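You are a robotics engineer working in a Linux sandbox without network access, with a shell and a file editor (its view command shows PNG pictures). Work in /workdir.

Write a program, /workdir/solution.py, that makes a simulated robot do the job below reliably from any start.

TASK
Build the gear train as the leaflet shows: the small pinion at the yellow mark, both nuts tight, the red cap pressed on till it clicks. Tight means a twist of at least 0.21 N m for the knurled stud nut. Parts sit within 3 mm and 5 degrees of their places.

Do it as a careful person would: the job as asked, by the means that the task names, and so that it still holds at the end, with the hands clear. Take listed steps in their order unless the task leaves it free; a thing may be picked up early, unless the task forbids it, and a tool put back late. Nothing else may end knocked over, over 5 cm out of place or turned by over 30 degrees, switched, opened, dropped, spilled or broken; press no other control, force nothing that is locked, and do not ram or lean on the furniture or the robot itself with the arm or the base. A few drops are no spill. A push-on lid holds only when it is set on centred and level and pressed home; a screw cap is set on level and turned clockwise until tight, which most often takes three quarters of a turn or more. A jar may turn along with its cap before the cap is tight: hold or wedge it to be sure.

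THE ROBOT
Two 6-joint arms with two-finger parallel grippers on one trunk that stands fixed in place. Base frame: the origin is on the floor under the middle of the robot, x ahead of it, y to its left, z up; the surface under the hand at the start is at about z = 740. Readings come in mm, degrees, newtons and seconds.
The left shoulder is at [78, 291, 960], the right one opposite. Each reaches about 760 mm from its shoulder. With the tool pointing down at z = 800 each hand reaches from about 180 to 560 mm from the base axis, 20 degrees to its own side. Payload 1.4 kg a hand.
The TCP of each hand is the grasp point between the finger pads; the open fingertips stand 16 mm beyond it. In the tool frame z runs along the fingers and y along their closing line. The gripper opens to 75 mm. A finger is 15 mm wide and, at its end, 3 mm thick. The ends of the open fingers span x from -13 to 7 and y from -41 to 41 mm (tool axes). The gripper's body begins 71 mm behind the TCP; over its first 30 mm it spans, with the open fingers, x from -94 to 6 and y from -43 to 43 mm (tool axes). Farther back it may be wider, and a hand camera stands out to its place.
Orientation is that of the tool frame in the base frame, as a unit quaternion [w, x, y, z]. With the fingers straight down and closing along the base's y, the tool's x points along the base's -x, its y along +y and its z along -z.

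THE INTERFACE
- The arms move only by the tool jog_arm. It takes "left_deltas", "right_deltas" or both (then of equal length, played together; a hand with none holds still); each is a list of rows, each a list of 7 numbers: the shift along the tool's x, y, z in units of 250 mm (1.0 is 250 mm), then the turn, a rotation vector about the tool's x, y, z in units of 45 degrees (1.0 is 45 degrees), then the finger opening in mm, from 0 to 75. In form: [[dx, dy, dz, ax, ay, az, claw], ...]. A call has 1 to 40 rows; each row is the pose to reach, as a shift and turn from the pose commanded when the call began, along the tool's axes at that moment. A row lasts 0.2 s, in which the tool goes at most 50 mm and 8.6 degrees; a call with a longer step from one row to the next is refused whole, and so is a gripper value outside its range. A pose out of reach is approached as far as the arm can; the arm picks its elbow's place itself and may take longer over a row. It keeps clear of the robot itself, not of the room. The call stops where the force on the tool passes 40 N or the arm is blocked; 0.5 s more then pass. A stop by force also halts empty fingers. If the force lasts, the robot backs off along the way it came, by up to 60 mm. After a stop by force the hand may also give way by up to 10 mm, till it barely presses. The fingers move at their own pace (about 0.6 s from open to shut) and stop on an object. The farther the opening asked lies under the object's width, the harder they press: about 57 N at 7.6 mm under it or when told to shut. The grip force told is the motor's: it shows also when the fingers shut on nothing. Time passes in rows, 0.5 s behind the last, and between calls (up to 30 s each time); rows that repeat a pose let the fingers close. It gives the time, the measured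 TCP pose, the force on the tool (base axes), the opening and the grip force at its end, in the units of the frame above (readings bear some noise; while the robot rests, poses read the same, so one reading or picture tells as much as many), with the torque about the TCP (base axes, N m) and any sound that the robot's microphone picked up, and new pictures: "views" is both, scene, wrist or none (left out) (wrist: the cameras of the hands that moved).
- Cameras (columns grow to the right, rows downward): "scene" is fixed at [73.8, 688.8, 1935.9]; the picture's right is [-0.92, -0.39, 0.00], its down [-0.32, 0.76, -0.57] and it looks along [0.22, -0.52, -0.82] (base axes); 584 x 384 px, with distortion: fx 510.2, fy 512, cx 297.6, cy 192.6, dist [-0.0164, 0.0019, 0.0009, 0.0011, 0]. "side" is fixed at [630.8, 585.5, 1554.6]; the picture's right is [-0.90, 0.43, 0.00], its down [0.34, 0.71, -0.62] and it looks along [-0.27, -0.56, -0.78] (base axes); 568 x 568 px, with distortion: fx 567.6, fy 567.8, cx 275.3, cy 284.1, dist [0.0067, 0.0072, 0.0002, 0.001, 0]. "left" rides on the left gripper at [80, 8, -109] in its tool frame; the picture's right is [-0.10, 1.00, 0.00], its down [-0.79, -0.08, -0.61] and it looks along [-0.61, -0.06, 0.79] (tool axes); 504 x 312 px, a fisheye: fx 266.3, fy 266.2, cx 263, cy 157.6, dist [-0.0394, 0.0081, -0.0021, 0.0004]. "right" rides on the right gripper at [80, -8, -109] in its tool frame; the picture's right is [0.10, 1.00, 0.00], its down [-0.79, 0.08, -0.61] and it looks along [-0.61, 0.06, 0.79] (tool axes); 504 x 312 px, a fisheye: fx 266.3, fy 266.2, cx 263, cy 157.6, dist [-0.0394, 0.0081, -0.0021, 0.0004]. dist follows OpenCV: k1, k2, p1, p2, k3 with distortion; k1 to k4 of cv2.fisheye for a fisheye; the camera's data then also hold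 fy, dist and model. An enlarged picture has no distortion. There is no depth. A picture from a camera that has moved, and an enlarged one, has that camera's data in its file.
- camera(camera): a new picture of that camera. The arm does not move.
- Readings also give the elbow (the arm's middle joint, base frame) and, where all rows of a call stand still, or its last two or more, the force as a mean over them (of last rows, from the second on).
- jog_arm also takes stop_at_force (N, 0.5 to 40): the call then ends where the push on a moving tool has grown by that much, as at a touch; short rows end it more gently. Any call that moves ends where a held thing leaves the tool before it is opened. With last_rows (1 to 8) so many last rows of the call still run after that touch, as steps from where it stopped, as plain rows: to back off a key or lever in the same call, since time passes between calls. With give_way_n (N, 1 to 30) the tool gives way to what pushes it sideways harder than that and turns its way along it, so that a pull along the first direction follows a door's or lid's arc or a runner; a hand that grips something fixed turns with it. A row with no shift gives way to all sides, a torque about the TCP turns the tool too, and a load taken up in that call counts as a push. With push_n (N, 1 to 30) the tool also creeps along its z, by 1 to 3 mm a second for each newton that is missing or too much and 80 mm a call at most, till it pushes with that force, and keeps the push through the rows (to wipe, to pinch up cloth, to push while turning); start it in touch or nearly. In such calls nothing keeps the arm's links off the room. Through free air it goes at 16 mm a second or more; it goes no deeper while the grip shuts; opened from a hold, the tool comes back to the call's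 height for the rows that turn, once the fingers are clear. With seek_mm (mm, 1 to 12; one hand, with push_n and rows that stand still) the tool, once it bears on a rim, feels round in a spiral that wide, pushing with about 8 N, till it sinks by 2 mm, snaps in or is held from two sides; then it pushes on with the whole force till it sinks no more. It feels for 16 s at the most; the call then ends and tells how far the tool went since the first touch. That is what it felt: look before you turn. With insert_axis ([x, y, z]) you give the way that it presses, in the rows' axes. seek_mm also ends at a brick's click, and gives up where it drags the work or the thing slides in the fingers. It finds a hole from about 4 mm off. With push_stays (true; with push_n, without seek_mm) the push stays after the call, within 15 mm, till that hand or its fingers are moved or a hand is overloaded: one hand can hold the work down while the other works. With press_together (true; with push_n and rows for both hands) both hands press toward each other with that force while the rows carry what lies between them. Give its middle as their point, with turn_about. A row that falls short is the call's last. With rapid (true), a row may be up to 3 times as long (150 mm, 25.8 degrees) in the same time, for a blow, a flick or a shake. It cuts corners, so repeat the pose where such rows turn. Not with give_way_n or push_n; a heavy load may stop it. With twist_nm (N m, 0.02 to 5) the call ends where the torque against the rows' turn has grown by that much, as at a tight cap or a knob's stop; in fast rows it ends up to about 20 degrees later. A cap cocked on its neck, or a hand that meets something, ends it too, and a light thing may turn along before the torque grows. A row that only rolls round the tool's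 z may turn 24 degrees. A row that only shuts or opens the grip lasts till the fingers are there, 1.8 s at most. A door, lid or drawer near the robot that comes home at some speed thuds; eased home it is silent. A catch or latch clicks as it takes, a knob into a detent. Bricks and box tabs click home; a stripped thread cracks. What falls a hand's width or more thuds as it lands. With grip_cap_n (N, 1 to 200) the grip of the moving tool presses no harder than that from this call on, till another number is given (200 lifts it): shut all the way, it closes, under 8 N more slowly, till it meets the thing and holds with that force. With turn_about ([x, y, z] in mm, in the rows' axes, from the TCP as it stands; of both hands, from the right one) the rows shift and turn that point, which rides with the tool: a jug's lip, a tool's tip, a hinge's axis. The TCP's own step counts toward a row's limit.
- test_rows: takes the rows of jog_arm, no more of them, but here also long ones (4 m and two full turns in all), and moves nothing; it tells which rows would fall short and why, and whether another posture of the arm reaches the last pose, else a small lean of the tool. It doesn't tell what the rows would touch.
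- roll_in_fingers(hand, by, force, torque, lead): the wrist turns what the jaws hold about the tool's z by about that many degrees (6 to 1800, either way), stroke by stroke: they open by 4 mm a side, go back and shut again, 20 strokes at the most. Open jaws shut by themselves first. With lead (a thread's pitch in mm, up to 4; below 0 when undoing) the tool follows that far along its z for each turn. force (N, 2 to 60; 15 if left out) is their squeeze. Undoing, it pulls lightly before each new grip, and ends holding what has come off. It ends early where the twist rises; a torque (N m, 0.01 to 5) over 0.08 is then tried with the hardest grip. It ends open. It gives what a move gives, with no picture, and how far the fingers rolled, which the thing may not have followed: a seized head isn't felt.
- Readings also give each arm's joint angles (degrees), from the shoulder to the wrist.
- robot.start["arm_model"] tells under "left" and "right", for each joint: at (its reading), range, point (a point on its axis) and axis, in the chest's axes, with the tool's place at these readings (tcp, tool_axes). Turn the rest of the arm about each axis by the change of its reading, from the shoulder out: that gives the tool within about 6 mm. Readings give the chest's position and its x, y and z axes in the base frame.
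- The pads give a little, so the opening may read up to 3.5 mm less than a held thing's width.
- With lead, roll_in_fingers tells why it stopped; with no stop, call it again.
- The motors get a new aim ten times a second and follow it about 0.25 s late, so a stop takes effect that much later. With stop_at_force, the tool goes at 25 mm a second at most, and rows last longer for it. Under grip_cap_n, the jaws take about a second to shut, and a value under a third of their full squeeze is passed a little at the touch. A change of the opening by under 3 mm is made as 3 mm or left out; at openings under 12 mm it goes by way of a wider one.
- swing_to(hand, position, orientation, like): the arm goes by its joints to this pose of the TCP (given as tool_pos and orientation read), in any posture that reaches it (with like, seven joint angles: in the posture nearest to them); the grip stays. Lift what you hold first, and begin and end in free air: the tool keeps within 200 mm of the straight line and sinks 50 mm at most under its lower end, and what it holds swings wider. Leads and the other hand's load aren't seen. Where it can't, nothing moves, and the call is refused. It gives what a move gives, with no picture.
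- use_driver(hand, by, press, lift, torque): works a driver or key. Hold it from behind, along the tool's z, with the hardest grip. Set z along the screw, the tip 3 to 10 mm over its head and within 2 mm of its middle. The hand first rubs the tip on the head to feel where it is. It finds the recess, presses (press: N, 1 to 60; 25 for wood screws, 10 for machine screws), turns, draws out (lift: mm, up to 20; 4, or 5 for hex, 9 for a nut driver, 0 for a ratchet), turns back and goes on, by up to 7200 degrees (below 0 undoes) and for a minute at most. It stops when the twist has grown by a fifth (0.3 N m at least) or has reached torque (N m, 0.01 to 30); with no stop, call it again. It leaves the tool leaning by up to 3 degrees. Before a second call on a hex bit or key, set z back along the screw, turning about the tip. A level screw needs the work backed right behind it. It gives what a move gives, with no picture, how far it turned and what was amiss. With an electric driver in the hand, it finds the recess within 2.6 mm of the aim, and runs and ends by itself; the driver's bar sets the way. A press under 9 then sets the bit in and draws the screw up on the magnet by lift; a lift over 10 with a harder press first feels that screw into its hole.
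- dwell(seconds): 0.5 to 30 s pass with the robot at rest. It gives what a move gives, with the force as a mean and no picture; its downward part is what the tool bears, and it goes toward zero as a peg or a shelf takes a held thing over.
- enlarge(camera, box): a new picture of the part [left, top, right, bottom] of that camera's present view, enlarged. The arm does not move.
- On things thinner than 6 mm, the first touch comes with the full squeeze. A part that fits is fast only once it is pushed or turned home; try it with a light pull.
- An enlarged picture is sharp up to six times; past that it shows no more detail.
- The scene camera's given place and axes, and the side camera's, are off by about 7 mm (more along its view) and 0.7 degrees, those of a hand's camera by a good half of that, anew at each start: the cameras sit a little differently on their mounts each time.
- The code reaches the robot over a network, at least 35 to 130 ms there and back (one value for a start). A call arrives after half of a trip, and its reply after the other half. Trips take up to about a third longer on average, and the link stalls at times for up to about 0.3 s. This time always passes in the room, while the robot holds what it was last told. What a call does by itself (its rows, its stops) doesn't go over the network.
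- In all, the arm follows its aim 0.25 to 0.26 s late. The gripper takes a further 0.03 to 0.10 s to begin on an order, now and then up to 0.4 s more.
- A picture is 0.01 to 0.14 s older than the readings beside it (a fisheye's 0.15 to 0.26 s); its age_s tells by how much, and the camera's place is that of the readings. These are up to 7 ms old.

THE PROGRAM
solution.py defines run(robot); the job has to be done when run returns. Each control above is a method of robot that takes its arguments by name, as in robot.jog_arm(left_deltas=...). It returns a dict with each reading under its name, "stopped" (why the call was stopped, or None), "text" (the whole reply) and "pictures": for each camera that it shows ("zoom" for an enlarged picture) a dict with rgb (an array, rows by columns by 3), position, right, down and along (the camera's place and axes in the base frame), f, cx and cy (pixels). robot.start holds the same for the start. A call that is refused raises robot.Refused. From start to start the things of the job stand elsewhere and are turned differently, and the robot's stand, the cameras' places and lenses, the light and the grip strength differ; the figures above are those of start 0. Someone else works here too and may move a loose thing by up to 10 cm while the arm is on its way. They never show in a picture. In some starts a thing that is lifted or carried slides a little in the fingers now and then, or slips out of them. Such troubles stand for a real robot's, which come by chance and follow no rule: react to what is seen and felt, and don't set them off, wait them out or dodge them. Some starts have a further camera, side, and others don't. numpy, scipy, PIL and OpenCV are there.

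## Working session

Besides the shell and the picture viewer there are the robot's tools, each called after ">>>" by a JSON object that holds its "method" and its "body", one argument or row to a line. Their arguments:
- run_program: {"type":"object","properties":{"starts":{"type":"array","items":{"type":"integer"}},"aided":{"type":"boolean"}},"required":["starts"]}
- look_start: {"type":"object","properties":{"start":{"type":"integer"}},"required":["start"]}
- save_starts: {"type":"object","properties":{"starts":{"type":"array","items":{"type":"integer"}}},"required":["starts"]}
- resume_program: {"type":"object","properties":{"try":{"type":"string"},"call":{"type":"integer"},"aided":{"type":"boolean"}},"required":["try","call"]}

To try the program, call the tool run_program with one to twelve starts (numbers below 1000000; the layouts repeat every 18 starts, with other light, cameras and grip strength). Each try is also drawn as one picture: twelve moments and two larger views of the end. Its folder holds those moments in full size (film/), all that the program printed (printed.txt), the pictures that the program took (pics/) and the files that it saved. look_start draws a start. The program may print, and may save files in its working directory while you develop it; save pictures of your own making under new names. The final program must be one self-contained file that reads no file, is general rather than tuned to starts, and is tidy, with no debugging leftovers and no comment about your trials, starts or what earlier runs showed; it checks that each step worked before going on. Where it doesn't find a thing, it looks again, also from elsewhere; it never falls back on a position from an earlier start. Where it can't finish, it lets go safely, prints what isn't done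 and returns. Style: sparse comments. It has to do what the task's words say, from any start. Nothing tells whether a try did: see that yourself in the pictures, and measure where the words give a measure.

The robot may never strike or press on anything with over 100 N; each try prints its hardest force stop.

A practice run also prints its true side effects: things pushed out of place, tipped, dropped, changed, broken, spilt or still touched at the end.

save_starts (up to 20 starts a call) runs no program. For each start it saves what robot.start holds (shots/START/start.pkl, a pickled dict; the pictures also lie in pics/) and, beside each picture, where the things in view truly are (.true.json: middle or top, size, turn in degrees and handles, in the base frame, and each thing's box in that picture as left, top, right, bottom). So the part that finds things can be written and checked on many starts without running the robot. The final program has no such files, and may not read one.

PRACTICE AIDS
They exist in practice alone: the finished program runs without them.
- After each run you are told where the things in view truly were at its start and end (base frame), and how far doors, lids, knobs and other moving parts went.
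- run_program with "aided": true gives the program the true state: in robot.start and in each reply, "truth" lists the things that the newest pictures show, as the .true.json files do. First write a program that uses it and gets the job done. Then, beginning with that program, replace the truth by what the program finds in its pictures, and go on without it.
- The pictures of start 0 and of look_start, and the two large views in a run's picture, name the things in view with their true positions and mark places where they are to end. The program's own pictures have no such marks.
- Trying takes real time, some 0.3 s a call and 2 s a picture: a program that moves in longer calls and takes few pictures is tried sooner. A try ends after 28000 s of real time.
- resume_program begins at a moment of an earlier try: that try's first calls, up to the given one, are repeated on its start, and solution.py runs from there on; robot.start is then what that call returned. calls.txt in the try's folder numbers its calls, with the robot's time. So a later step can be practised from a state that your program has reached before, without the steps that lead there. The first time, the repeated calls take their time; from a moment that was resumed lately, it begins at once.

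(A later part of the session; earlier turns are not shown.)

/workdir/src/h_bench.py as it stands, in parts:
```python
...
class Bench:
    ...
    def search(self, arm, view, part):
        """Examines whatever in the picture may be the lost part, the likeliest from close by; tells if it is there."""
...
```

```bash
cd /workdir; grep -B6 -A12 "SETBACK" runs/028_start186/trace.txt | cut -c1-200; echo; grep -B5 -A4 "SETBACK a pose" runs/028_start191/trace.txt | cut -c1-260; grep "PLAN nut" runs/028_start191/trace.txt; echo; grep -c WRIGGLE runs/02[58]*/trace.txt | tr '\n' ' '; echo; grep -h "reply" runs/02[58]*/trace.txt | grep -v "torque grew" | sed 's/^.*reply//' | cut -c1-200 | sort | uniq -c | sort -rn | head -20
```

```text
  281 c125 p50 plate 0.80 615 [ 0.69 -0.33  0.5 ] [ 0.04 -0.11 -0.06]
  281 c125 p50 SEATED pinion 0.23 0.93 [ 0.01  0.2  -0.31] [-0.03  0.03] -0.24 [-0.3   0.25  0.06]
  281 c125 p50 PLAN short spacer 2.72 left 47 [-17.96  30.77 120.26  16.42  -0.24   0.33] [-45.04  55.16  67.28  44.59  -0.99  -3.27]
  288 c127 p51 loose short spacer 0.29 0.91 [ 0.23 -0.48 -0.68] -0.68 [-1.07 -0.11  0.18]
  293 c129 p51 at grasp [-0.22  0.3  -0.12] [0.1 0.7 0.6]
  295 c130 p51 gripped 0.00 42.70 [ 0.43 -0.66  0.53]
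  295 c130 p51 SETBACK the short spacer was missed
  303 c135 p53   examine short spacer 1.20  [471.71 146.02 745.79] 0.05
  309 c137 p54   examine short spacer 1.20  [471.69 145.56 746.3 ] 0.02
  309 c137 p54 PLAN short spacer 3.36 left 47 [-19.8   47.17  89.2   36.22  10.11  45.74] [-45.04  55.16  67.28  44.59  -0.99  -3.27]
  317 c139 p55 loose short spacer 0.29 0.91 [ 0.97 -0.21 -0.93] -1.13 [-1.14 -0.11  0.19]
  320 c140 p55 at grasp [ 0.71  0.13 -0.55] [-0.3 -0.6  0.8]
  322 c141 p55 gripped 23.80 40.80 [ 1.66 -0.48  1.71]
  328 c144 p56 held short spacer 0.26 0.99 [-0.17  0.07  0.61] [ 0.16 -0.15 -0.04] 23.80
  328 c145 p57 plate 0.82 662 [-0.54 -0.45 -0.31] [-0.    0.28  0.  ]
  328 c145 p57 off [0.36 0.34 0.39] [0.03 0.43] -0.02 miss [ 0.16  0.02 -0.68] [ 0.25  0.78  0.2  -0.1   0.26  0.2 ]
  328 c145 p57    at [ 0.36  0.34 67.49] [0.03 0.43] [-0.5 -0.9  0.8]
  331 c146 p57    at [ 0.2   0.04 30.14] [0.13 0.03] [-1.6  0.6  1. ]
  334 c147 p57    at [ 0.12 -0.71 -0.34] [0.05 0.26] [-0.2  0.1  3.9]

 1064 c473 p130    return [0.18 0.45 0.  ] 0.59
 1071 c475 p130    stroke 0 9.00 [ 0.63 -2.9   7.2 ] -38.93 0.06 [-1.3  0.8  1.2] 26.30
 1076 c477 p130    return [-0.05  1.08  0.3 ] 1.25
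 1081 c479 p130    stroke 1 8.67 [ 0.94 -2.97  6.91] -39.24 0.06 [-4.7  2.1  1. ] 26.80
 1082 c480 p130   reply left None ["left hand out of reach, approached as far as the arm can: row 1 (row 1: the arm can't take that pose from this posture; short by 0.0 mm and 4.0 degrees)"]
 1082 c480 p130 SETBACK a pose was out of reach
 1095 c485 p132 plate 0.78 335 [ 0.39  0.57 -0.07] [ 0.06 -0.32  0.06]
 1095 c485 p132 SEATED nut 0.22 0.83 [ 0.18 -0.27  9.15] [-0.06 -0.39] 0.00 [ 0.13 -0.18  0.35]
 1095 c485 p132 PLAN nut 2.84 right 50 [23.7  48.47 65.74 51.21 -0.12  5.06] [23.7  48.97 66.97 49.48 -0.12  5.06]
 1098 c487 p133 loose nut 0.24 0.86 [-0.86  0.49  0.31] 83.46 [ 0.3  -0.2   0.41]
  680 c307 p114 PLAN nut 5.00 left 50 [-21.33  55.77  72.51  24.27   0.23   0.33] [-34.44  48.54  68.18  35.76  -0.63  -1.72]
 1023 c454 p125 PLAN nut 8.95 left 50 [-18.98  57.31  75.75   4.32   2.06   1.82] [-42.29  50.69  69.9   16.62   1.41   0.84]
 1095 c485 p132 PLAN nut 2.84 right 50 [23.7  48.47 65.74 51.21 -0.12  5.06] [23.7  48.97 66.97 49.48 -0.12  5.06]

runs/025_start129/trace.txt:3 runs/025_start142/trace.txt:4 runs/025_start154/trace.txt:2 runs/025_start156/trace.txt:2 runs/025_start157/trace.txt:2 runs/025_start158/trace.txt:5 runs/025_start159/trace.txt:3 runs/025_start161/trace.txt:2 runs/028_start180/trace.txt:2 runs/028_start181/trace.txt:2 runs/028_start182/trace.txt:2 runs/028_start183/trace.txt:1 runs/028_start184/trace.txt:4 runs/028_start185/trace.txt:1 runs/028_start186/trace.txt:1 runs/028_start187/trace.txt:1 runs/028_start188/trace.txt:2 runs/028_start189/trace.txt:2 runs/028_start190/trace.txt:3 runs/028_start191/trace.txt:12 
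     20  right None ['heard: snap']
      1  right stopped in row 9 (right hand): the held thing left the tool; the commanded pose is now the measured one ['stopped in row 9 (right hand): the held thing left the tool; the commanded pose is now 
      1  left None ["left hand out of reach, approached as far as the arm can: row 1 (row 1: the arm can't take that pose from this posture; short by 0.0 mm and 4.0 degrees)"]
      1  left None ["left hand out of reach, approached as far as the arm can: row 1 (row 1: the arm can't take that pose from this posture; short by 0.0 mm and 3.0 degrees)"]
```

```bash
cd /workdir && python - <<'E'
import glob,re,collections
C=collections.Counter();N=collections.Counter()
for f in sorted(glob.glob('runs/02[0258]*/trace.txt')):
    name=None;n=0;offs=0
    for l in list(open(f))+['PLAN end 0']:
        m=re.search(r'(?:PLAN|STAGE) ([a-z ]+?) [\d(lr]',l)
        if m:
            if name: 
                N[name]+=1;C[name]+=n>0
                if n>1 or offs>3: print(f[5:17],name,'wriggles',n,'line-ups',offs)
            name=m[1];n=0;offs=0
        n+='WRIGGLE' in l;offs+=' off [' in l
print({k:(C[k],N[k]) for k in N})
E
awk '/PLAN double/,/PLAN long/' runs/028_start191/trace.txt | cut -c1-170 | head -70
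```

```text
020_start108 double gear wriggles 0 line-ups 4
020_start108 tie bar wriggles 0 line-ups 4
020_start108 nut wriggles 0 line-ups 4
020_start109 bush wriggles 0 line-ups 4
020_start109 bush wriggles 0 line-ups 4
020_start109 pinion wriggles 0 line-ups 4
020_start109 brass gear wriggles 1 line-ups 5
020_start109 tie bar wriggles 0 line-ups 4
020_start109 nut wriggles 0 line-ups 4
020_start109 nut wriggles 0 line-ups 4
020_start110 bush wriggles 0 line-ups 5
020_start110 bush wriggles 0 line-ups 5
020_start110 pinion wriggles 0 line-ups 4
020_start110 double gear wriggles 2 line-ups 3
020_start110 brass gear wriggles 1 line-ups 4
020_start110 tie bar wriggles 0 line-ups 4
020_start110 nut wriggles 1 line-ups 5
020_start112 bush wriggles 0 line-ups 6
020_start112 brass gear wriggles 1 line-ups 4
020_start112 tie bar wriggles 0 line-ups 6
020_start113 bush wriggles 0 line-ups 4
020_start113 brass gear wriggles 4 line-ups 7
022_start128 brass gear wriggles 0 line-ups 4
022_start128 tie bar wriggles 0 line-ups 6
022_start132 brass gear wriggles 1 line-ups 4
022_start132 tie bar wriggles 0 line-ups 5
022_start133 bush wriggles 0 line-ups 5
022_start133 tie bar wriggles 0 line-ups 5
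022_start133 nut wriggles 1 line-ups 4
022_start134 bush wriggles 0 line-ups 4
022_start134 double gear wriggles 1 line-ups 4
022_start134 brass gear wriggles 1 line-ups 7
022_start137 bush wriggles 0 line-ups 4
022_start137 short spacer wriggles 1 line-ups 4
022_start137 long spacer wriggles 0 line-ups 4
022_start137 brass gear wriggles 2 line-ups 3
022_start137 tie bar wriggles 0 line-ups 6
022_start137 nut wriggles 2 line-ups 7
025_start129 bush wriggles 0 line-ups 5
025_start129 pinion wriggles 0 line-ups 4
025_start129 long spacer wriggles 0 line-ups 4
025_start129 brass gear wriggles 1 line-ups 4
025_start142 short spacer wriggles 1 line-ups 4
025_start142 double gear wriggles 2 line-ups 2
025_start142 tie bar wriggles 0 line-ups 4
025_start154 nut wriggles 0 line-ups 4
025_start156 bush wriggles 0 line-ups 5
025_start156 double gear wriggles 2 line-ups 3
025_start156 tie bar wriggles 0 line-ups 6
025_start158 bush wriggles 0 line-ups 4
025_start158 bush wriggles 0 line-ups 4
025_start158 long spacer wriggles 0 line-ups 4
025_start158 brass gear wriggles 1 line-ups 5
025_start158 tie bar wriggles 0 line-ups 4
025_start159 bush wriggles 0 line-ups 5
025_start159 bush wriggles 0 line-ups 4
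025_start159 double gear wriggles 0 line-ups 4
025_start159 long spacer wriggles 1 line-ups 5
025_start159 brass gear wriggles 1 line-ups 6
025_start159 tie bar wriggles 0 line-ups 4
025_start161 bush wriggles 0 line-ups 4
025_start161 double gear wriggles 2 line-ups 3
025_start161 long spacer wriggles 0 line-ups 4
025_start161 brass gear wriggles 0 line-ups 5
025_start161 tie bar wriggles 0 line-ups 4
028_start180 bush wriggles 0 line-ups 4
028_start180 tie bar wriggles 0 line-ups 5
028_start181 double gear wriggles 0 line-ups 4
028_start181 brass gear wriggles 1 line-ups 5
028_start181 tie bar wriggles 0 line-ups 4
028_start182 bush wriggles 0 line-ups 5
028_start182 pinion wriggles 0 line-ups 5
028_start182 double gear wriggles 2 line-ups 2
028_start182 long spacer wriggles 0 line-ups 4
028_start182 tie bar wriggles 0 line-ups 5
028_start182 nut wriggles 0 line-ups 4
028_start182 cap wriggles 0 line-ups 5
028_start183 brass gear wriggles 1 line-ups 7
028_start183 tie bar wriggles 0 line-ups 4
028_start184 bush wriggles 0 line-ups 4
028_start184 double gear wriggles 2 line-ups 4
028_start184 tie bar wriggles 0 line-ups 4
028_start184 cap wriggles 0 line-ups 4
028_start185 long spacer wriggles 0 line-ups 4
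028_start185 tie bar wriggles 0 line-ups 4
028_start187 bush wriggles 0 line-ups 5
028_start187 tie bar wriggles 0 line-ups 6
028_start188 bush wriggles 0 line-ups 4
028_start188 long spacer wriggles 0 line-ups 4
028_start188 brass gear wriggles 1 line-ups 9
028_start189 bush wriggles 0 line-ups 4
028_start189 tie bar wriggles 0 line-ups 4
028_start190 tie bar wriggles 0 line-ups 5
028_start191 pinion wriggles 1 line-ups 4
028_start191 short spacer wriggles 2 line-ups 2
028_start191 double gear wriggles 1 line-ups 5
028_start191 long spacer wriggles 1 line-ups 5
028_start191 brass gear wriggles 3 line-ups 7
{'bush': (4, 138), 'pinion': (7, 34), 'short spacer': (8, 49), 'double gear': (16, 32), 'long spacer': (3, 31), 'brass gear': (27, 34), 'tie bar': (0, 40), 'nut': (7, 76), 'cap': (1, 33)}
  385 c164 p61 PLAN double gear 0.41 right 57 [ 27.94  33.27 111.3   21.15  -3.12  -6.2 ] [ 28.92  58.42  58.08  50.41  -7.22 -22.62]
  398 c167 p62 loose double gear 0.24 0.94 [-0.81  0.09  0.29] 0.29 [-0.25 -0.16  0.29]
  400 c168 p62 at grasp [-1.33  0.52 -1.48] [0.  0.1 1.9]
  402 c169 p62 gripped 35.10 44.60 [-1.41  0.41 -0.64]
  408 c172 p63 held double gear 0.27 0.96 [-0.14  0.04  0.11] [ 0.04  0.08 -0.07] 35.10
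  408 c173 p64 plate 0.74 378 [0.1  1.09 1.95] [ 0.29 -0.23  0.13]
  408 c173 p64 off [-2.43 -0.84 -3.77] [0.82 0.3 ] 0.03 miss [2.24 1.02 1.21] [ 0.33  0.69 -0.19 -0.11  0.36  0.4 ]
  411 c175 p65 held double gear 0.28 0.98 [-0.01 -0.    0.01] [ 0.01 -0.01  0.02] 35.10
  411 c176 p66 plate 0.69 374 [-0.03  0.15  0.13] [0.08 0.07 0.08]
  411 c176 p66 off [-0.36  0.97 -0.91] [0.12 0.1 ] -0.27 miss [-0.17  0.95  0.84] [ 0.28  0.59 -0.07 -0.18  0.34  0.25]
  414 c178 p67 held double gear 0.28 0.97 [-0.03  0.01  0.  ] [-0.02 -0.05 -0.01] 35.10
  414 c179 p68 plate 0.71 374 [ 0.49 -0.56  0.24] [-0.23 -0.24 -0.12]
  414 c179 p68 off [-1.89 -0.13 -2.93] [ 0.41 -0.09] 0.10 miss [2.2  0.6  2.19] [ 0.25  0.61 -0.42 -0.04  0.23  0.24]
  417 c181 p69 held double gear 0.28 0.97 [ 0.   -0.01 -0.  ] [0.02 0.   0.01] 35.10
  417 c182 p70 plate 0.72 370 [-0.23  0.13 -0.52] [ 0.04  0.04 -0.05]
  417 c182 p70 off [1.44 1.14 2.61] [-0.29  0.02] -0.11 miss [-2.12  0.43 -1.58] [ 0.19  0.6  -0.17 -0.12  0.21  0.1 ]
  421 c184 p71 held double gear 0.28 0.98 [-0.    0.01  0.01] [-0.01  0.01 -0.01] 35.10
  421 c185 p72 plate 0.71 366 [-0.02  0.22  0.12] [0.07 0.03 0.12]
  421 c185 p72 off [ 0.25 -0.22  2.78] [-0.29 -0.09] 0.15 miss [-0.76 -0.27 -2.8 ] [ 0.22  0.82 -0.26 -0.11  0.31  0.25]
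  421 c185 p72    at [ 0.25 -0.22 64.88] [-0.29 -0.09] [-0.9 -0.6 -3.5]
  424 c186 p72    at [ 1.31  0.63 37.27] [-0.17 -0.1 ] [2.2 0.2 2.2]
  424 c186 p72 WRIGGLE 29.00
  433 c188 p72    at [-0.87 -0.32 22.98] [0.64 0.47] [ 0.5 -0.2 -3.5]
  435 c189 p72    at [ 0.4  -0.2   5.32] [0.16 0.47] [ 0.4  0.6 -4. ]
  437 c190 p72    at [ 0.51 -0.39 -0.58] [0.16 0.47] [ 0.2  0.6 -0.2]
  437 c190 p72 checkpoint 190
  441 c195 p74 plate 0.77 724 [ 0.01 -0.4   0.11] [-0.12 -0.02 -0.06]
  441 c195 p74 SEATED double gear 0.23 0.95 [ 0.71  0.19 -0.15] [ 0.13 -0.03] -0.26 [-0.24 -0.08  0.23]
  441 c195 p74 PLAN long spacer 2.35 left 47 [-5.9  63.14 56.51 38.1   1.42  4.37] [-34.45  56.56  60.1   40.87  -0.58  -1.72]
```

```bash
cd /workdir; ls; wc -l src/*.py; cat build.py; cat src/f_arm.py
```

```text
build.py
dev
pics
runs
shots
solution.py
src
src_v1
start0
   131 src/a_geom.py
   196 src/b_shapes.py
   169 src/c_vision.py
    77 src/d_calib.py
   244 src/e_find.py
   210 src/f_arm.py
   136 src/g_plan.py
   296 src/h_bench.py
   121 src/i_planner.py
   199 src/j_hands.py
   217 src/k_job.py
  1996 total
import glob,sys
final='final' in sys.argv
src=''.join(open(f).read() for f in sorted(glob.glob('/workdir/src/*.py')))
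if final:
    src=''.join(l for l in src.splitlines(True) if not l.rstrip().endswith('# DEV'))
else:
    src+='\n\n'+open('/workdir/dev/hooks.py').read()
    for a in sys.argv[1:]: src+='\n\n'+(open(a).read() if a.endswith('.py') else 'STATE = %r'%__import__('base64').b64encode(open(a,'rb').read()))
    src+='''

_run = run
def run(robot):
    try: _run(robot)
    except Exception:
        import traceback; say(traceback.format_exc()); print('CRASH', traceback.format_exc()[-300:])
    finally: log_save()
'''
open('/workdir/solution.py','w').write(src);compile(src,'solution.py','exec');print(len(src.splitlines()),'lines')


# ---------------------------------------------------------------- one arm

class Setback(Exception):
    """A step went wrong in a way that calls for a fresh look."""


# Fine moves end with each joint turning this way, so that friction and backlash always act alike.
APPROACH = np.array([1, 1, 1, -1, 1, 1])
FRICTION = np.array([0.23, 0.65, 0.25, 0.2, 0.35, 0.3]) * DEG
RUN_UP = np.array([1.2, 2.2, 1.8, 1.8, 1.2, 1.8]) * DEG
STIFFNESS = np.array([80, 80, 80, 10, 10, 10])
CRUISE = TABLE + 150


def camera_axes(picture):
    U, _, V = np.linalg.svd(np.c_[picture["right"], picture["down"], picture["along"]])
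    return U @ V


class Arm:
    def __init__(self, robot, name, stand):
        self.robot, self.name, self.side, self.stand = robot, name, 1 if name == "left" else -1, stand
        self.calibration, self.clicked = Calibration(self.side), False
        self.note(robot.start)
        self.command, self.exact, self.claw = self.reading, False, 75.0
        self.lag, self.load, self.holding = APPROACH * FRICTION, 0.0, 0.0
        self.lens = robot.start["pictures"][name]
        self.mount = inv(self.reading) @ frame(self.lens["position"], camera_axes(self.lens))

    def note(self, reply):
        attitude = Rotation.from_quat(np.roll(reply[self.name + "_orientation"], -1)).as_matrix()
        self.reading = frame(reply[self.name + "_tool_pos"], attitude)
        self.q = inverse(self.side, self.reading)
        self.opening = reply[self.name + "_grip_width"]
        self.force, self.torque = np.array(reply[self.name + "_ft_force"]), reply[self.name + "_torque"][2]  # DEV
        self.clicked |= bool(re.search(r"heard:.*(snap|click)", reply["text"]))
        self.reply = reply

    @property
    def pose(self):
        return self.calibration.true_pose(self.q)

    @property
    def fingers(self):
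        return Fingers(self.opening), self.pose

    @property
    def empty(self):
        """Whether the fingers have shut well past the width of what they took."""
        return self.opening < self.holding - 6

    def rows(self, poses, claws):
        steps = [twist(inv(self.command) @ T) for T in poses]
        return [[*map(float, s[3:] / 250), *map(float, s[:3] / (45 * DEG)), float(c)] for s, c in zip(steps, claws)]

    def follow(self, path, claws=None, **options):
        """Plays joint angles row by row."""
        poses = [forward(self.side, q) for q in path]
        claws = [self.claw] * len(poses) if claws is None else claws
        for k in range(0, len(poses), 40):
            rows = self.rows(poses[k:k + 40], claws[k:k + 40])
            try:
                self.note(self.robot.jog_arm(**{self.name + "_deltas": rows}, **options))
            except self.robot.Refused as refusal:
                raise Setback(str(refusal))
            self.command, self.claw = poses[k:k + 40][-1], claws[k:k + 40][-1]
            log_move(self, options)  # DEV
            if self.reply["stopped"] or "short by" in self.reply["text"]:
                left = twist(inv(self.command) @ self.reading)
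                self.command, self.exact = self.reading, False
                if self.reply["stopped"] or norm(left[3:]) > 12 or norm(left[:3]) > 7 * DEG:
                    raise Setback(self.reply["stopped"] or "a pose was out of reach")

    def pace(self, path, speed=1.0):
        """Rows along a joint path that begin and end softly."""
        poses = [forward(self.side, q) for q in path]
        steps = np.array([twist(inv(a) @ b) for a, b in zip(poses, poses[1:])])
        cost = np.r_[0, np.cumsum(np.maximum(norm(steps[:, 3:]) / 28, norm(steps[:, :3]) / (5 * DEG)) + 1e-6)]
        t = np.linspace(0, 1, int(np.ceil(cost[-1] / speed + 0.8 * np.sqrt(cost[-1]))) + 1)[1:]
        return list(np.array([np.interp(t * t * (3 - 2 * t) * cost[-1], cost, j) for j in np.array(path).T]).T)

    def ramp(self, start, goal, speed):
        """Rows from one set of joint angles to another, along a straight line where the arm can."""
        A, B = forward(self.side, start), forward(self.side, goal)
        fine = np.linspace(0, 1, 25)
        path = start + fine[:, None] * (goal - start)
        lined = np.array([inverse(self.side, frame(blend(A, B, s)[:3, 3], forward(self.side, q)[:3, :3]))
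                          for s, q in zip(fine, path)])
        straight = all(joint_margin(q) > -3 * DEG for q in lined) and np.abs(np.diff(lined, axis=0)).max() < 20 * DEG
        return self.pace(lined if straight else path, speed)

    def route(self, waypoints, speed=1.0):
        path = [inverse(self.side, self.command)]
        for q in waypoints:
            path += self.ramp(path[-1], q, speed)
        return path[1:]

    def reaches(self, T, margin=0.0):
        return joint_margin(self.calibration.joints(T)) > margin

    def aim(self, T, push=(0, 0, 0)):
        """The joint angles to command so that the hand bears its load at the true pose T and exerts a force there."""
        if not self.reaches(T, -2 * DEG):
            raise Setback("a pose is out of reach")
        q = self.calibration.joints(T)
        levers = [(forward(self.side, q + e) - forward(self.side, q))[:3, 3] for e in np.eye(6) * 1e-3]
        return q + self.lag + np.array(levers) @ (push + UP * self.load) / STIFFNESS

    def go(self, *poses, speed=1.0):
        self.follow(self.route([self.aim(T) for T in poses], speed))

    def overhead(self, T):
        """The way up from T to cruising height, drawn in toward the shoulder where the reach runs out."""
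        if T[2, 3] > CRUISE - 5:
            return []
        line = [raised(T, h) for h in np.arange(CRUISE - T[2, 3], 0, -10)]
        inward = unit((shoulder(self.side) - T[:3, 3]) * [1, 1, 0])
        drawn_in = [] if self.reaches(line[0], 2 * DEG) else [moved(line[0], inward * d) for d in range(10, 80, 10)]
        return [V for poses in (line, drawn_in) for V in [V for V in poses if self.reaches(V, 2 * DEG)][:1]]

    def track(self, stops):
        """Close-set true poses on the way through some poses."""
        joints = [self.calibration.joints(T) for T in stops]
        if np.isnan(joints).any():
            raise Setback("a pose is out of reach")
        return stops[:1] + [self.calibration.true_pose(q) for a, b in zip(joints, joints[1:]) for q in self.ramp(a, b, 0.35)]

    def detour(self, A, B, points):
        """The pose, if any is needed, by way of which the points get from A to B past the leaflet's stand."""
        def room(poses):
            return min(clearance(apply(T, points), self.stand) for T in poses)

        best, enough = (room(self.track([A, B])), []), min(room([A, B]) - 2, 20)
        for back, share in product(range(40, 241, 40), (0.5, 0.2, 0.8)):
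            via = moved(blend(A, B, share), [-back, 0, 0])
            if best[0] < enough and via[0, 3] > 250 and self.reaches(via, 2 * DEG):
                best = max(best, (room(self.track([A, via, B])), [via]), key=lambda option: option[0])
        return best[1]

    def way_to(self, T):
        here = self.pose
        if norm((T - here)[:2, 3]) < 20:
            return []
        up, down = self.overhead(here), self.overhead(raised(T, 20))
        return up + self.detour([here, *up][-1], [T, *down][-1], hand_points(self.side, 75)) + down[::-1]

    def settle(self, T):
        """Comes to rest at T from a little above, and learns how far the joints trail their command there."""
        goal = self.aim(T)
        path = self.route([self.aim(V) for V in self.way_to(T)] + [goal - APPROACH * RUN_UP])
        self.follow(path + [goal - APPROACH * RUN_UP * s for s in (1, 0.8, 0.6, 0.42, 0.27, 0.15, 0.06, 0, 0)])
        self.learn(T, 0.5)

    def learn(self, T, gain):
        off = self.calibration.joints(T) - self.q
        if self.exact:
            self.lag = np.clip(self.lag + gain * off / max(1, np.abs(off).max() / DEG), -3 * DEG, 3 * DEG)
        self.resync()

    def miss(self, T):
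        off = twist(inv(T) @ self.pose)
        return norm(off[3:]) + 25 * norm(off[:3])

    def step(self, poses, pushes=None, claws=None, **options):
        """Goes through true poses, one in each row."""
        pushes = np.zeros((len(poses), 3)) if pushes is None else pushes
        self.follow([self.aim(T, push) for T, push in zip(poses, pushes)], claws, **options)

    def grip(self, claw, force=None):
        options = {"grip_cap_n": force} if force else {}
        self.follow([inverse(self.side, self.command)] * 3, [claw] * 3, **options)

    def resync(self):
        """After a stop the commanded pose is only roughly known; this pins it down again, in free air."""
        if not self.exact:
            x, y, z, w = Rotation.from_matrix(self.command[:3, :3]).as_quat()
            try:
                self.note(self.robot.swing_to(hand=self.name, position=self.command[:3, 3].tolist(),
                                              orientation=[w, x, y, z], like=list(self.reply[self.name + "_joint angles"])))
                self.exact = not self.reply["stopped"]
                log_move(self, "resync")  # DEV
            except self.robot.Refused:
                pass

    def picture(self, a, b, half):
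        """A square picture round the ray (a, b, 1) of the camera."""
        def pixel(a, b):
            r = np.hypot(a, b) + 1e-9
            angle = np.arctan(r)
            scale = angle * np.polyval([*self.lens["dist"][::-1], 1], angle ** 2) / r
            return self.lens["f"] * a * scale + self.lens["cx"], self.lens["fy"] * b * scale + self.lens["cy"]

        height, width = self.lens["rgb"].shape[:2]
        (u0, v0), (u1, v1) = pixel(a - half, b), pixel(a + half, b)
        v, u0 = np.clip((v0 + v1) / 2, 8, height - 8), np.clip(u0, 0, width - 60)
        box = [u0, v - 8, np.clip(u1, u0 + 60, width), v + 8]
        try:
            reply = self.robot.enlarge(camera=self.name, box=[int(round(c)) for c in box])
        except self.robot.Refused as refusal:
            raise Setback(str(refusal))
        log_picture(self, reply)  # DEV
        return reply["pictures"]["zoom"]

    def view(self, point, radius):
        camera = self.pose @ self.mount
        x, y, z = apply(inv(camera), point)
        z = max(z, 40)
        return View(self.picture(x / z, y / z, np.clip(radius / z, 0.17, 1.0)), camera)
```

```bash
cd /workdir; cat src/a_geom.py src/b_shapes.py src/c_vision.py
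```

```text
"""Assembles the feed gear train, guided by the two wrist cameras."""
import re
from collections import namedtuple
from copy import copy
from itertools import product

import cv2
import numpy as np
from scipy.spatial.transform import Rotation

TABLE = 740.0
UP = np.array([0.0, 0.0, 1.0])
DEG = np.pi / 180


# ---------------------------------------------------------------- geometry

def norm(v):
    return np.linalg.norm(v, axis=-1)


def unit(v):
    return v / (np.linalg.norm(v, axis=-1, keepdims=True) + 1e-12)


def turn(vector):
    return cv2.Rodrigues(np.array(vector, float))[0]


def turn_of(R):
    return Rotation.from_matrix(R[:3, :3]).as_rotvec()


def rot(axis, angle):
    c, s = np.cos(angle), np.sin(angle)
    return np.array([[[1, 0, 0], [0, c, -s], [0, s, c]],
                     [[c, 0, s], [0, 1, 0], [-s, 0, c]],
                     [[c, -s, 0], [s, c, 0], [0, 0, 1]]][axis], float)


def frame(p=(0, 0, 0), R=np.eye(3)):
    T = np.eye(4)
    T[:3, :3], T[:3, 3] = R, p
    return T


def inv(T):
    return frame(-T[:3, :3].T @ T[:3, 3], T[:3, :3].T)


def apply(T, P):
    return np.asarray(P, float) @ T[:3, :3].T + T[:3, 3]


def moved(T, shift):
    return frame(T[:3, 3] + shift, T[:3, :3])


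def raised(T, dz):
    return moved(T, UP * dz)


def heading(v):
    return np.arctan2(v[1], v[0])


def wrap(angle, period=2 * np.pi):
    return (angle + period / 2) % period - period / 2


def lean(T):
    return np.arccos(np.clip(T[2, 2], -1, 1))


def upright(T):
    return frame(T[:3, 3], rot(2, heading(T[:, 0])))


def spun(T, angle):
    return T @ frame(R=rot(2, angle))


def tool_axes(yaw, tilt=0.0):
    """Fingers down, their tips swung forward by tilt, the whole turned by yaw."""
    return rot(2, yaw) @ rot(1, -tilt) @ np.diag([-1.0, 1.0, -1.0])


def blend(A, B, share):
    step = turn(share * turn_of(A[:3, :3].T @ B[:3, :3]))
    return frame(A[:3, 3] + share * (B[:3, 3] - A[:3, 3]), A[:3, :3] @ step)


JOINT_LOW = np.radians([-148, -88, 22, -88, -88, -118])
JOINT_HIGH = np.radians([148, 118, 175, 88, 88, 118])
WRIST_TO_TCP = np.array([44.0, 0.0, 166.3])


def shoulder(side):
    return np.array([60.0, 300.0 * side, 960.0])


def forward(side, q):
    R, p = rot(2, q[0]), shoulder(side)
    for link, angle in zip(([20, 0, 0], [0, 0, 264], [-60, 0, 245]), q[1:4]):
        p = p + R @ link
        R = R @ rot(1, angle)
    p = p + R @ [0, 0, 74]
    R = R @ rot(0, q[4]) @ rot(2, q[5])
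    return frame(p + R @ WRIST_TO_TCP, R)


def inverse(side, T):
    """Joint angles for a tool pose; NaN where it is out of reach."""
    w = apply(T, -WRIST_TO_TCP) - shoulder(side)
    yaw = heading(w)
    M, w = rot(2, -yaw) @ T[:3, :3], rot(2, -yaw) @ w
    pitch = np.arctan2(M[0, 2], M[2, 2]) % (2 * np.pi)
    N = rot(1, -pitch) @ M
    x, z = w[0] - 20 - 74 * np.sin(pitch), w[2] - 74 * np.cos(pitch)
    a, b = 264.0, np.hypot(60, 245)
    c = (x * x + z * z - a * a - b * b) / (2 * a * b)
    bend = np.arccos(c) if abs(c) <= 1 else np.nan
    upper = np.arctan2(x, z) - np.arctan2(b * np.sin(bend), a + b * np.cos(bend))
    elbow = bend + np.arctan2(60, 245)
    return np.array([yaw, upper, elbow, pitch - upper - elbow,
                     np.arctan2(-N[1, 2], N[2, 2]), np.arctan2(-N[0, 1], N[0, 0])])


def joint_margin(q):
    margin = np.minimum(q - JOINT_LOW, JOINT_HIGH - q).min()
    return -1.0 if np.isnan(margin) else margin


# ---------------------------------------------------------------- shapes
# edges(eye) gives rows of point, tangent and, for the green plate's borders,
# the way in which the picture gets redder. inside(P) tells what a shape hides.

def edge_rows(P, tangent, redder=(0, 0, 0)):
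    return np.hstack([P, np.broadcast_to(tangent, P.shape), np.broadcast_to(redder, P.shape)])


def line(a, b, step=2.0, redder=(0, 0, 0)):
    a, b = np.array(a, float), np.array(b, float)
    n = max(1, int(round(norm(b - a) / step)))
    return edge_rows(a + (np.arange(n)[:, None] + 0.5) / n * (b - a), unit(b - a), redder)


def ring(r, z, centre=(0, 0), arc=(0, 2 * np.pi)):
    n = int(np.clip(r * 4, 20, 56) * (arc[1] - arc[0]) / (2 * np.pi))
    a = arc[0] + (np.arange(n) + 0.5) / n * (arc[1] - arc[0])
    c, s = np.cos(a), np.sin(a)
    return edge_rows(np.c_[centre[0] + r * c, centre[1] + r * s, z + 0 * a], np.c_[-s, c, 0 * a])


def flanks(eye, r, z0, z1, centre=(0, 0)):
    """The two outlines of an upright cylinder."""
    v = eye[:2] - centre
    spread = np.arccos(min(r / (norm(v) + 1e-9), 1))
    feet = [centre + r * np.array([np.cos(a), np.sin(a)]) for a in heading(v) + np.array([-spread, spread])]
    return np.vstack([line([*f, z0], [*f, z1], 1.5) for f in feet])


def teeth(count, z, root, root_half, tip, tip_half):
    corners = np.array([[root, -root_half, z], [tip, -tip_half, z], [tip, tip_half, z], [root, root_half, z]])
    rows = []
    for k in range(count):
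        c = corners @ rot(2, 2 * np.pi * k / count).T
        following = rot(2, 2 * np.pi * (k + 1) / count) @ corners[0]
        rows += [line(c[0], c[1], 2.5), line(c[2], c[3], 2.5), line(c[3], following, 2.5)]
    return np.vstack(rows)


class Turned:
    """A round part. Its profile, its bore and the rings seen from above and below are (radius, height) pairs."""

    def __init__(self, outer, bore, rings, under, walls=(), wheels=()):
        self.outer, self.bore, self.walls = np.array(outer, float), np.array(bore, float), walls
        self.height, self.radius = self.outer[-1, 1], self.outer[:, 0].max()
        self.fixed = np.vstack([ring(r, z) for r, z in rings] + [teeth(*w) for w in wheels])
        self.under = np.vstack([ring(r, z) for r, z in under] + [teeth(w[0], 0, *w[2:]) for w in wheels[-1:]])
        self.period = 2 * np.pi / np.gcd.reduce([w[0] for w in wheels]) if wheels else 0.0
        self.pitch = 2 * np.pi / max(w[0] for w in wheels) if wheels else 0.0
        self.skin = np.vstack([ring(r + 3.5 * any(r == w[2] for w in wheels), z)[::2, :3] for r, z in outer])

    def edges(self, eye):
        return np.vstack([self.fixed] + [self.under] * int(eye[2] < 0.5 * norm(eye[:2])) + [flanks(eye, *w) for w in self.walls])

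    def inside(self, P):
        r, z = np.hypot(P[..., 0], P[..., 1]), P[..., 2]
        return ((z > 0.1) & (z < self.height - 0.1) & (r < np.interp(z, *self.outer.T[::-1]) - 0.15)
                & (r > np.interp(z, *self.bore.T[::-1]) + 0.15))


class Bar:
    """The tie bar; x points to its round end."""
    height, radius, period, pitch = 10.0, 68.0, 2 * np.pi, 0.0

    def __init__(self, half=68.0, side=14.0, square=7.0, rounded=12.5, hole=5.3, chamfer=1.2):
        self.half, self.side, self.corners, self.hole, self.chamfer = half, side, (square, rounded), hole, chamfer
        rows = []
        for z in (0.0, self.height):
            rows += [line([square - half, s * side, z], [half - rounded, s * side, z], 3) for s in (-1, 1)]
            rows.append(line([-half, square - side, z], [-half, side - square, z]))
            for k, (sx, sy, r) in enumerate([(1, 1, rounded), (-1, 1, square), (-1, -1, square), (1, -1, rounded)]):
                rows.append(ring(r, z, (sx * (half - r), sy * (side - r)), (k * np.pi / 2, (k + 1) * np.pi / 2)))
        for at in ((-52, 0), (0, 0), (52, 0)):
            rows += [ring(hole + chamfer, 10, at), ring(hole, 10 - chamfer, at), ring(hole, chamfer, at)]
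        self.fixed = np.vstack(rows)
        self.skin = self.fixed[::2, :3]

    def edges(self, eye):
        return self.fixed

    def inside(self, P):
        corner, rise = np.where(P[..., 0] < 0, *self.corners), np.abs(P[..., 2] - 5)
        out = np.maximum(np.abs(P[..., :2]) - [self.half, self.side] + corner[..., None], 0)
        hole = np.hypot(wrap(P[..., 0], 52), P[..., 1]) - np.maximum(rise - 5 + self.chamfer, 0)
        return (norm(out) < corner - 0.15) & (rise < 4.9) & (hole > self.hole + 0.15)


class Plate:
    """The origin is under the middle stud at the height of the plate's top; y points to the yellow mark."""
    level = TABLE + 22
    half, fillet, skirt, label = (51.95, 114.7), 5.4, 16.8, 4.2
    mark = (20.5, 90.55, 109.3, 0.25)
    studs = {1: 66.1, 0: 61.1, -1: 66.1}
    shank, tips = 4.96, {1: (3.43, 4.75, 2.3), 0: (3.4, 4.9, 1.8)}

    def __init__(self, fitted=(), with_studs=True):
        self.fitted, self.with_studs = fitted, with_studs

    def edges(self, eye):
        rows = []
        for axis in (0, 1):
            along = np.eye(3)[1 - axis] * (self.half[1 - axis] - 10)
            for out in np.eye(3)[axis] * [[-1], [1]]:
                side = out * self.half[axis]
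                if eye @ out < self.half[axis]:
                    centre = side - (out + UP) * self.fillet
                    normal = unit(np.cross(along, centre - eye))
                    normal *= np.sign(normal @ out)
                    rim = centre + normal * self.fillet
                    rows.append(line(rim - along, rim + along, 4, normal))
                    continue
                foot, print_top = side - UP * self.skirt, side - UP * self.label
                for a, b in [(-1, -0.65), (0.65, 1)] if out[0] < 0 else [(-1, 1)]:
                    rows.append(line(foot + a * along, foot + b * along, 6, out - UP))
                if out[0] < 0 and eye @ out > self.half[0] + 12:
                    rows.append(line(print_top - 0.53 * along, print_top + 0.53 * along, 4, -UP))
        x, y0, y1, z = self.mark
        corners = np.array([[-x, y0, z], [x, y0, z], [x, y1, z], [-x, y1, z]])
        for a, b in zip(corners, np.roll(corners, -1, 0)):
            rows.append(line(a + unit(b - a) * 2, b - unit(b - a) * 2, 2, np.cross(UP, unit(b - a))))
        for k, top in self.studs.items() if self.with_studs else ():
            at, (face, cone, length) = (0, 52 * k), self.tips[abs(k)]
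            rows += [flanks(eye, self.shank, 8, top - 5, at), ring(face, top, at), ring(cone, top - length, at)]
        for part in self.fitted if self.with_studs else ():
            if part.name == "bush":
                rows.append(part.shape.edges(eye - part.place)[::2] + np.r_[part.place, np.zeros(6)])
        return np.vstack(rows)

    def inside(self, P):
        k = np.clip(np.round(P[..., 1] / 52), -1, 1)
        r = np.hypot(P[..., 0], P[..., 1] - 52 * k)
        depth = np.where(k, self.studs[1], self.studs[0]) - 0.1 - P[..., 2]
        hit = (P[..., 2] > 0) & (depth > 0) & (r < np.minimum(3.1 + 0.5 * depth, 4.8))
        for part in self.fitted:
            near = (P[..., 2] < part.place[2] + part.shape.height) & (np.abs(P[..., 1] - part.place[1]) < part.shape.radius)
            hit[near] |= part.shape.inside(apply(inv(part.pose), P[near]))
        return hit


class Fingers:
    """Both fingers in the tool frame; outlines as (x, thickness, z)."""
    back = np.array([[7, 1, 16], [6.8, 2.82, 15.7], [6.8, 7.57, -11.2], [7.1, 10.5, -19], [6.8, 17.5, -35]])
    pad = np.array([[7, 0, 16], [-4.25, 0, 15.9], [-16.7, 0, 2], [-31, 0, -19.8]])

    def __init__(self, opening):
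        self.opening = opening

    def edges(self, eye):
        rows = []
        for s in (-1, 1):
            for outline in (self.back, self.pad):
                P = (outline + [0, self.opening / 2, 0]) * [1, s, 1]
                rows += [line(a, b, 1.0) for a, b in zip(P, P[1:])]
        return np.vstack(rows)

    def inside(self, P, margin=0.5):
        x, t, z = P[..., 0], np.abs(P[..., 1]) - self.opening / 2, P[..., 2]
        return ((z < 16 + margin) & (z > -75) & (x < 7 + margin) & (t > -margin)
                & (x > np.interp(z, [-75, -25, 2, 16], [-85, -35, -17, -5]) - margin)
                & (t < np.interp(z, [-75, -45, -11, 16], [30, 24, 7.6, 3]) + margin))


def spacer(h):
    return Turned([(12, 0), (12.5, 0.5), (12.5, h - 0.6), (11.9, h)], [(9.2, 0), (8.2, 1), (8.2, h - 1), (9.2, h)],
                  [(8.2, h - 1), (9.2, h), (11.87, h), (12.5, h - 0.6), (12.5, 0.5), (8.2, 1)], [(9.2, 0), (11.87, 0)],
                  [(12.5, 1.5, h - 1.5)])


SMALL_TEETH, LARGE_TEETH = (13.5, 1.49, 16.6, 0.09), (33.5, 1.7, 36.5, 0.02)
SHAPES = {
    "bush": Turned([(13, 0), (13, 4), (7.95, 4.01), (7.95, 41), (6.95, 42)], [(6.3, 0), (5.25, 1), (5.25, 42)],
                   [(5.3, 42), (6.95, 42), (7.95, 41), (7.95, 4), (12.4, 4), (13, 3.4), (13, 0.3)],
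                   [(5.3, 1), (6.3, 0), (12.4, 0)], [(7.95, 5, 40)]),
    "pinion": Turned([(13.5, 0), (13.5, 12)], [(9.2, 0), (8.2, 1), (8.2, 11), (9.2, 12)],
                     [(8.2, 11), (9.2, 12), (8.2, 1)], [(9.2, 0)], wheels=[(16, 12, *SMALL_TEETH)]),
    "short spacer": spacer(13),
    "long spacer": spacer(25),
    "double gear": Turned([(33.5, 0), (33.5, 12), (15.5, 12.01), (15.5, 34), (13.5, 37)],
                          [(9.2, 0), (8.2, 1), (8.2, 36), (9.2, 37)], [(8.2, 36), (9.2, 37)], [(8.2, 1), (9.2, 0)],
                          wheels=[(16, 37, *SMALL_TEETH), (36, 12, *LARGE_TEETH)]),
    "brass gear": Turned([(33.5, 0), (33.5, 12), (15, 12.01), (15, 23.35), (14.35, 24)],
                         [(9.2, 0), (8.2, 1), (8.2, 23), (9.2, 24)], [(8.2, 23), (9.2, 24), (14.35, 24), (15, 23.35), (15, 12)],
                         [(8.2, 1), (9.2, 0)], [(15, 13, 22.5)], [(36, 12, *LARGE_TEETH)]),
    "tie bar": Bar(),
    "nut": Turned([(10, 0), (10, 6.4), (13.95, 6.9), (13.95, 17), (12.7, 18)], [(6.33, 0), (5.3, 1), (5.3, 17), (6.33, 18)],
                  [(5.3, 17), (6.33, 18), (12.73, 18), (13.53, 17.6), (13.95, 6.9)],
                  [(5.3, 1), (6.33, 0), (10, 0.3), (10, 6.3)], [(13.95, 8, 16), (10, 1, 5.5)]),
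    "cap": Turned([(8.5, 0), (9.05, 0.6), (9.05, 4), (9.4, 4.01), (9.4, 13.5), (9.1, 14), (7.1, 16)],
                  [(6.35, 0), (5.25, 1), (5.25, 12), (-1, 12.01)], [(7.07, 16), (9.1, 14), (9.05, 0.7)],
                  [(5.25, 1), (6.35, 0), (8.45, 0)], [(9.4, 4.5, 13)]),
}
KNURLED = copy(SHAPES["nut"])
KNURLED.fixed = np.vstack([KNURLED.fixed] + [line([x, y, 7.5], [x, y, 16.5], 3) for x, y in ring(14, 0)[::2, :2]])
REVERSIBLE = ("pinion", "short spacer", "long spacer", "tie bar")


# ---------------------------------------------------------------- vision

RAY = np.cumsum(np.minimum(0.4 * 1.18 ** np.arange(48), 4.0))


class View:
    """An undistorted picture with the pose of its camera."""

    def __init__(self, picture, camera):
        self.rgb, self.camera = picture["rgb"], camera
        self.f, self.centre = picture["f"], np.array([picture["cx"], picture["cy"]])
        self.size = np.array(self.rgb.shape[1::-1])
        self.light = self.rgb.astype(np.float32) + 16
        self.cache = {}

    def project(self, P):
        X = apply(inv(self.camera), P)
        return self.f * X[..., :2] / np.maximum(X[..., 2:], 1) + self.centre

    def ray(self, pixel):
        pixel = np.asarray(pixel, float)
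        return np.concatenate([(pixel - self.centre) / self.f, np.ones_like(pixel[..., :1])], -1) @ self.camera[:3, :3].T

    def on_level(self, pixel, z):
        ray = self.ray(pixel)
        return self.camera[:3, 3] + ray * (z - self.camera[2, 3]) / np.minimum(ray[..., 2:], -0.02)

    def shows(self, pixel, border=3):
        return ((pixel > border) & (pixel < self.size - 1 - border)).all(-1)

    def pixels_per_mm(self, P):
        return self.f / np.maximum(apply(inv(self.camera), P)[..., 2], 20)

    def sample(self, pixels, blur):
        blur = round(blur * 2) / 2 + 0.25
        if blur not in self.cache:
            self.cache[blur] = cv2.GaussianBlur(self.light, (0, 0), blur)
        pixels = pixels.astype(np.float32)
        return cv2.remap(self.cache[blur], pixels[..., 0], pixels[..., 1], cv2.INTER_LINEAR,
                         borderMode=cv2.BORDER_REPLICATE)

    def edge_maps(self, shrink):
        """How clearly an edge with each of eight normals runs through each pixel of the shrunk picture."""
        if ("maps", shrink) not in self.cache:
            small = np.log(cv2.GaussianBlur(self.light, (0, 0), 0.6 * shrink)[::shrink, ::shrink])
            gx, gy = (cv2.Sobel(small, cv2.CV_32F, 1 - k, k) / 8 for k in (0, 1))
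            xx, xy, yy = (gx * gx).sum(2), (gx * gy).sum(2), (gy * gy).sum(2)
            strength = np.sqrt(xx + yy)
            normal = 0.5 * np.arctan2(2 * xy, xx - yy)
            strength = strength / (strength + cv2.GaussianBlur(strength, (0, 0), 2.5) + 0.04)
            maps = [strength * (np.cos(normal - k * np.pi / 8) ** 8 - 0.27) for k in range(8)]
            self.cache["maps", shrink] = np.array([cv2.GaussianBlur(m, (0, 0), 0.6) for m in maps], np.float32)
        return self.cache["maps", shrink]


def hidden(P, eye, things):
    steps = P[:, None] + unit(eye - P)[:, None] * RAY[:, None]
    out = np.zeros(len(P), bool)
    for shape, T in things:
        out |= shape.inside(apply(inv(T), steps)).any(1)
    return out


def seen_edges(view, shape, T, hiders=()):
    eye = view.camera[:3, 3]
    E = shape.edges(apply(inv(T), eye))
    E = E[view.shows(view.project(apply(T, E[:, :3])))]
    own = [] if isinstance(shape, Fingers) else [(shape, T)]
    return E[~hidden(apply(T, E[:, :3]), eye, own + list(hiders))]


def in_picture(view, E, T):
    """Pixels and unit normals of edge rows."""
    u = view.project(apply(T, E[:, :3]))
    t = unit(view.project(apply(T, E[:, :3] + 0.1 * E[:, 3:6])) - u)
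    n = np.c_[-t[:, 1], t[:, 0]]
    redder = ((view.project(apply(T, E[:, :3] + 0.1 * E[:, 6:])) - u) * n).sum(1)
    return u, np.where(redder[:, None] < 0, -n, n)


def find_edges(view, E, T, reach):
    """Looks along each edge's normal; gives the pixel found, the normal and whether there was an edge."""
    u, n = in_picture(view, E, T)
    span = np.clip(reach * np.median(view.pixels_per_mm(apply(T, E[:, :3]))), 2.5, 90)
    blur, step = max(0.7, span / 12), max(0.5, span / 16)
    s = np.arange(-np.ceil(span / step) - 2, np.ceil(span / step) + 3) * step
    across = u[:, None] + s[None, :, None] * n[:, None]
    colour = sum(view.sample(across + o * (n @ [[0, 1], [-1, 0]])[:, None], blur) for o in (-1.5, 0, 1.5)) / 3
    redness = np.log(colour[..., 0] / colour[..., 1])
    contrast = norm((colour[:, 2:] - colour[:, :-2]) / colour.mean(1, keepdims=True))
    response = np.where(E[:, 6:].any(1)[:, None], 2.5 * (redness[:, 2:] - redness[:, :-2]), contrast)
    response *= (blur + 0.5) / (2 * step)
    a, b, c = response[:, :-2], response[:, 1:-1], response[:, 2:]
    s = s[2:-2]
    peaks = np.where((b >= a) & (b >= c) & (b > 0.045), np.sqrt(np.abs(b)) * np.exp(-(s / span) ** 2), 0)
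    pick = np.arange(len(u)), peaks.argmax(1)
    a, b, c = a[pick], b[pick], c[pick]
    offset = s[pick[1]] + step * np.clip((a - c) / (2 * (a - 2 * b + c) - 1e-9), -1, 1)
    return u + offset[:, None] * n, n, peaks[pick] > 0


def sweep(view, shape, poses, reach, hiders=(), grain=0.45):
    """The best of the poses, each slid across the picture by up to reach; gives its score, pose and pixel shift."""
    scale = view.pixels_per_mm(poses[0][:3, 3])
    shrink = max(1, int(round(scale * grain)))
    maps, r = view.edge_maps(shrink), int(reach * scale / shrink) + 1
    if ("padded", shrink, r) not in view.cache:
        view.cache["padded", shrink, r] = np.pad(maps, ((0, 0), (r, r + 1), (r, r + 1)))
    maps = view.cache["padded", shrink, r]
    best = (-1.0, poses[0], np.zeros(2))
    for T in poses:
        E = seen_edges(view, shape, T, hiders)
        if len(E) < 20:
            continue
        u, n = in_picture(view, E, T)
        total = np.zeros((2 * r + 1, 2 * r + 1), np.float32)
        for (x, y), k in zip(np.rint(u / shrink).astype(int), np.rint(heading(n.T) / np.pi * 8).astype(int) % 8):
            total += maps[k, y:y + 2 * r + 1, x:x + 2 * r + 1]
        y, x = np.unravel_index(total.argmax(), total.shape)
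        score = total[y, x] / (len(E) + 20)
        if score > best[0]:
            best = (score, T, np.array([x - r, y - r], float) * shrink)
    return best


def slide(view, T, shift, normal, anchor=(0, 0, 0)):
    """Moves a pose within a plane so that its anchor point moves by so many pixels."""
    p, eye = apply(T, anchor), view.camera[:3, 3]
    ray = view.ray(view.project(p) + shift)
    return moved(T, eye + ray * ((p - eye) @ normal) / (ray @ normal) - p)


class Fit:
    """Refines a pose against the picture's edges.

    sigma gives how far the pose may be off the prior: degrees about, then mm along, the axes of the frame 'about'.
    """

    def __init__(self, views, shape, T, sigma, reaches, hiders=(), about=None, prior=None):
        prior = T if prior is None else prior
        about = frame(prior[:3, 3]) if about is None else about
        stiffness = np.diag(1 / (np.array(sigma) * np.repeat([DEG, 1], 3)) ** 2)
        self.shape, self.pose, self.support, self.count, self.information = shape, T, 0.0, 0, stiffness * 0
        for reach in reaches:
            found = [(v, E, *find_edges(v, E, self.pose, reach)) for v in views
                     for E in [seen_edges(v, shape, self.pose, hiders)] if len(E)]
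            if not found:
                return
            for k in range(4):
                r, J, scale, good = (np.concatenate(a) for a in zip(*(self.rows(about, *f) for f in found)))
                spread = np.maximum(0.6, scale * reach / (1.5 if k < 2 else 4))
                weight = good / (1 + (r / spread) ** 2) ** 2 / np.maximum(spread, 0.15 * scale) ** 2 / 4
                self.information = J.T @ (J * weight[:, None])
                off = inv(about) @ self.pose @ inv(prior) @ about
                off = np.r_[turn_of(off), off[:3, 3]]
                d = -np.linalg.solve(self.information + stiffness, J.T @ (weight * r) + stiffness @ off)
                self.pose = about @ frame(d[3:], turn(d[:3])) @ inv(about) @ self.pose
            self.count = len(r)
            self.support = np.mean(good & (np.abs(r) < np.maximum(0.9, 0.25 * scale)))

    def rows(self, about, view, E, pixel, n, good):
        P = apply(self.pose, E[:, :3])
        X = apply(inv(view.camera), P)
        r = ((view.project(P) - pixel) * n).sum(1)
        g = np.c_[n, -(n * X[:, :2]).sum(1) / X[:, 2]] * (view.f / X[:, 2:])
        g = g @ view.camera[:3, :3].T @ about[:3, :3]
        return r, np.c_[np.cross(apply(inv(about), P), g), g], view.f / X[:, 2], good
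```

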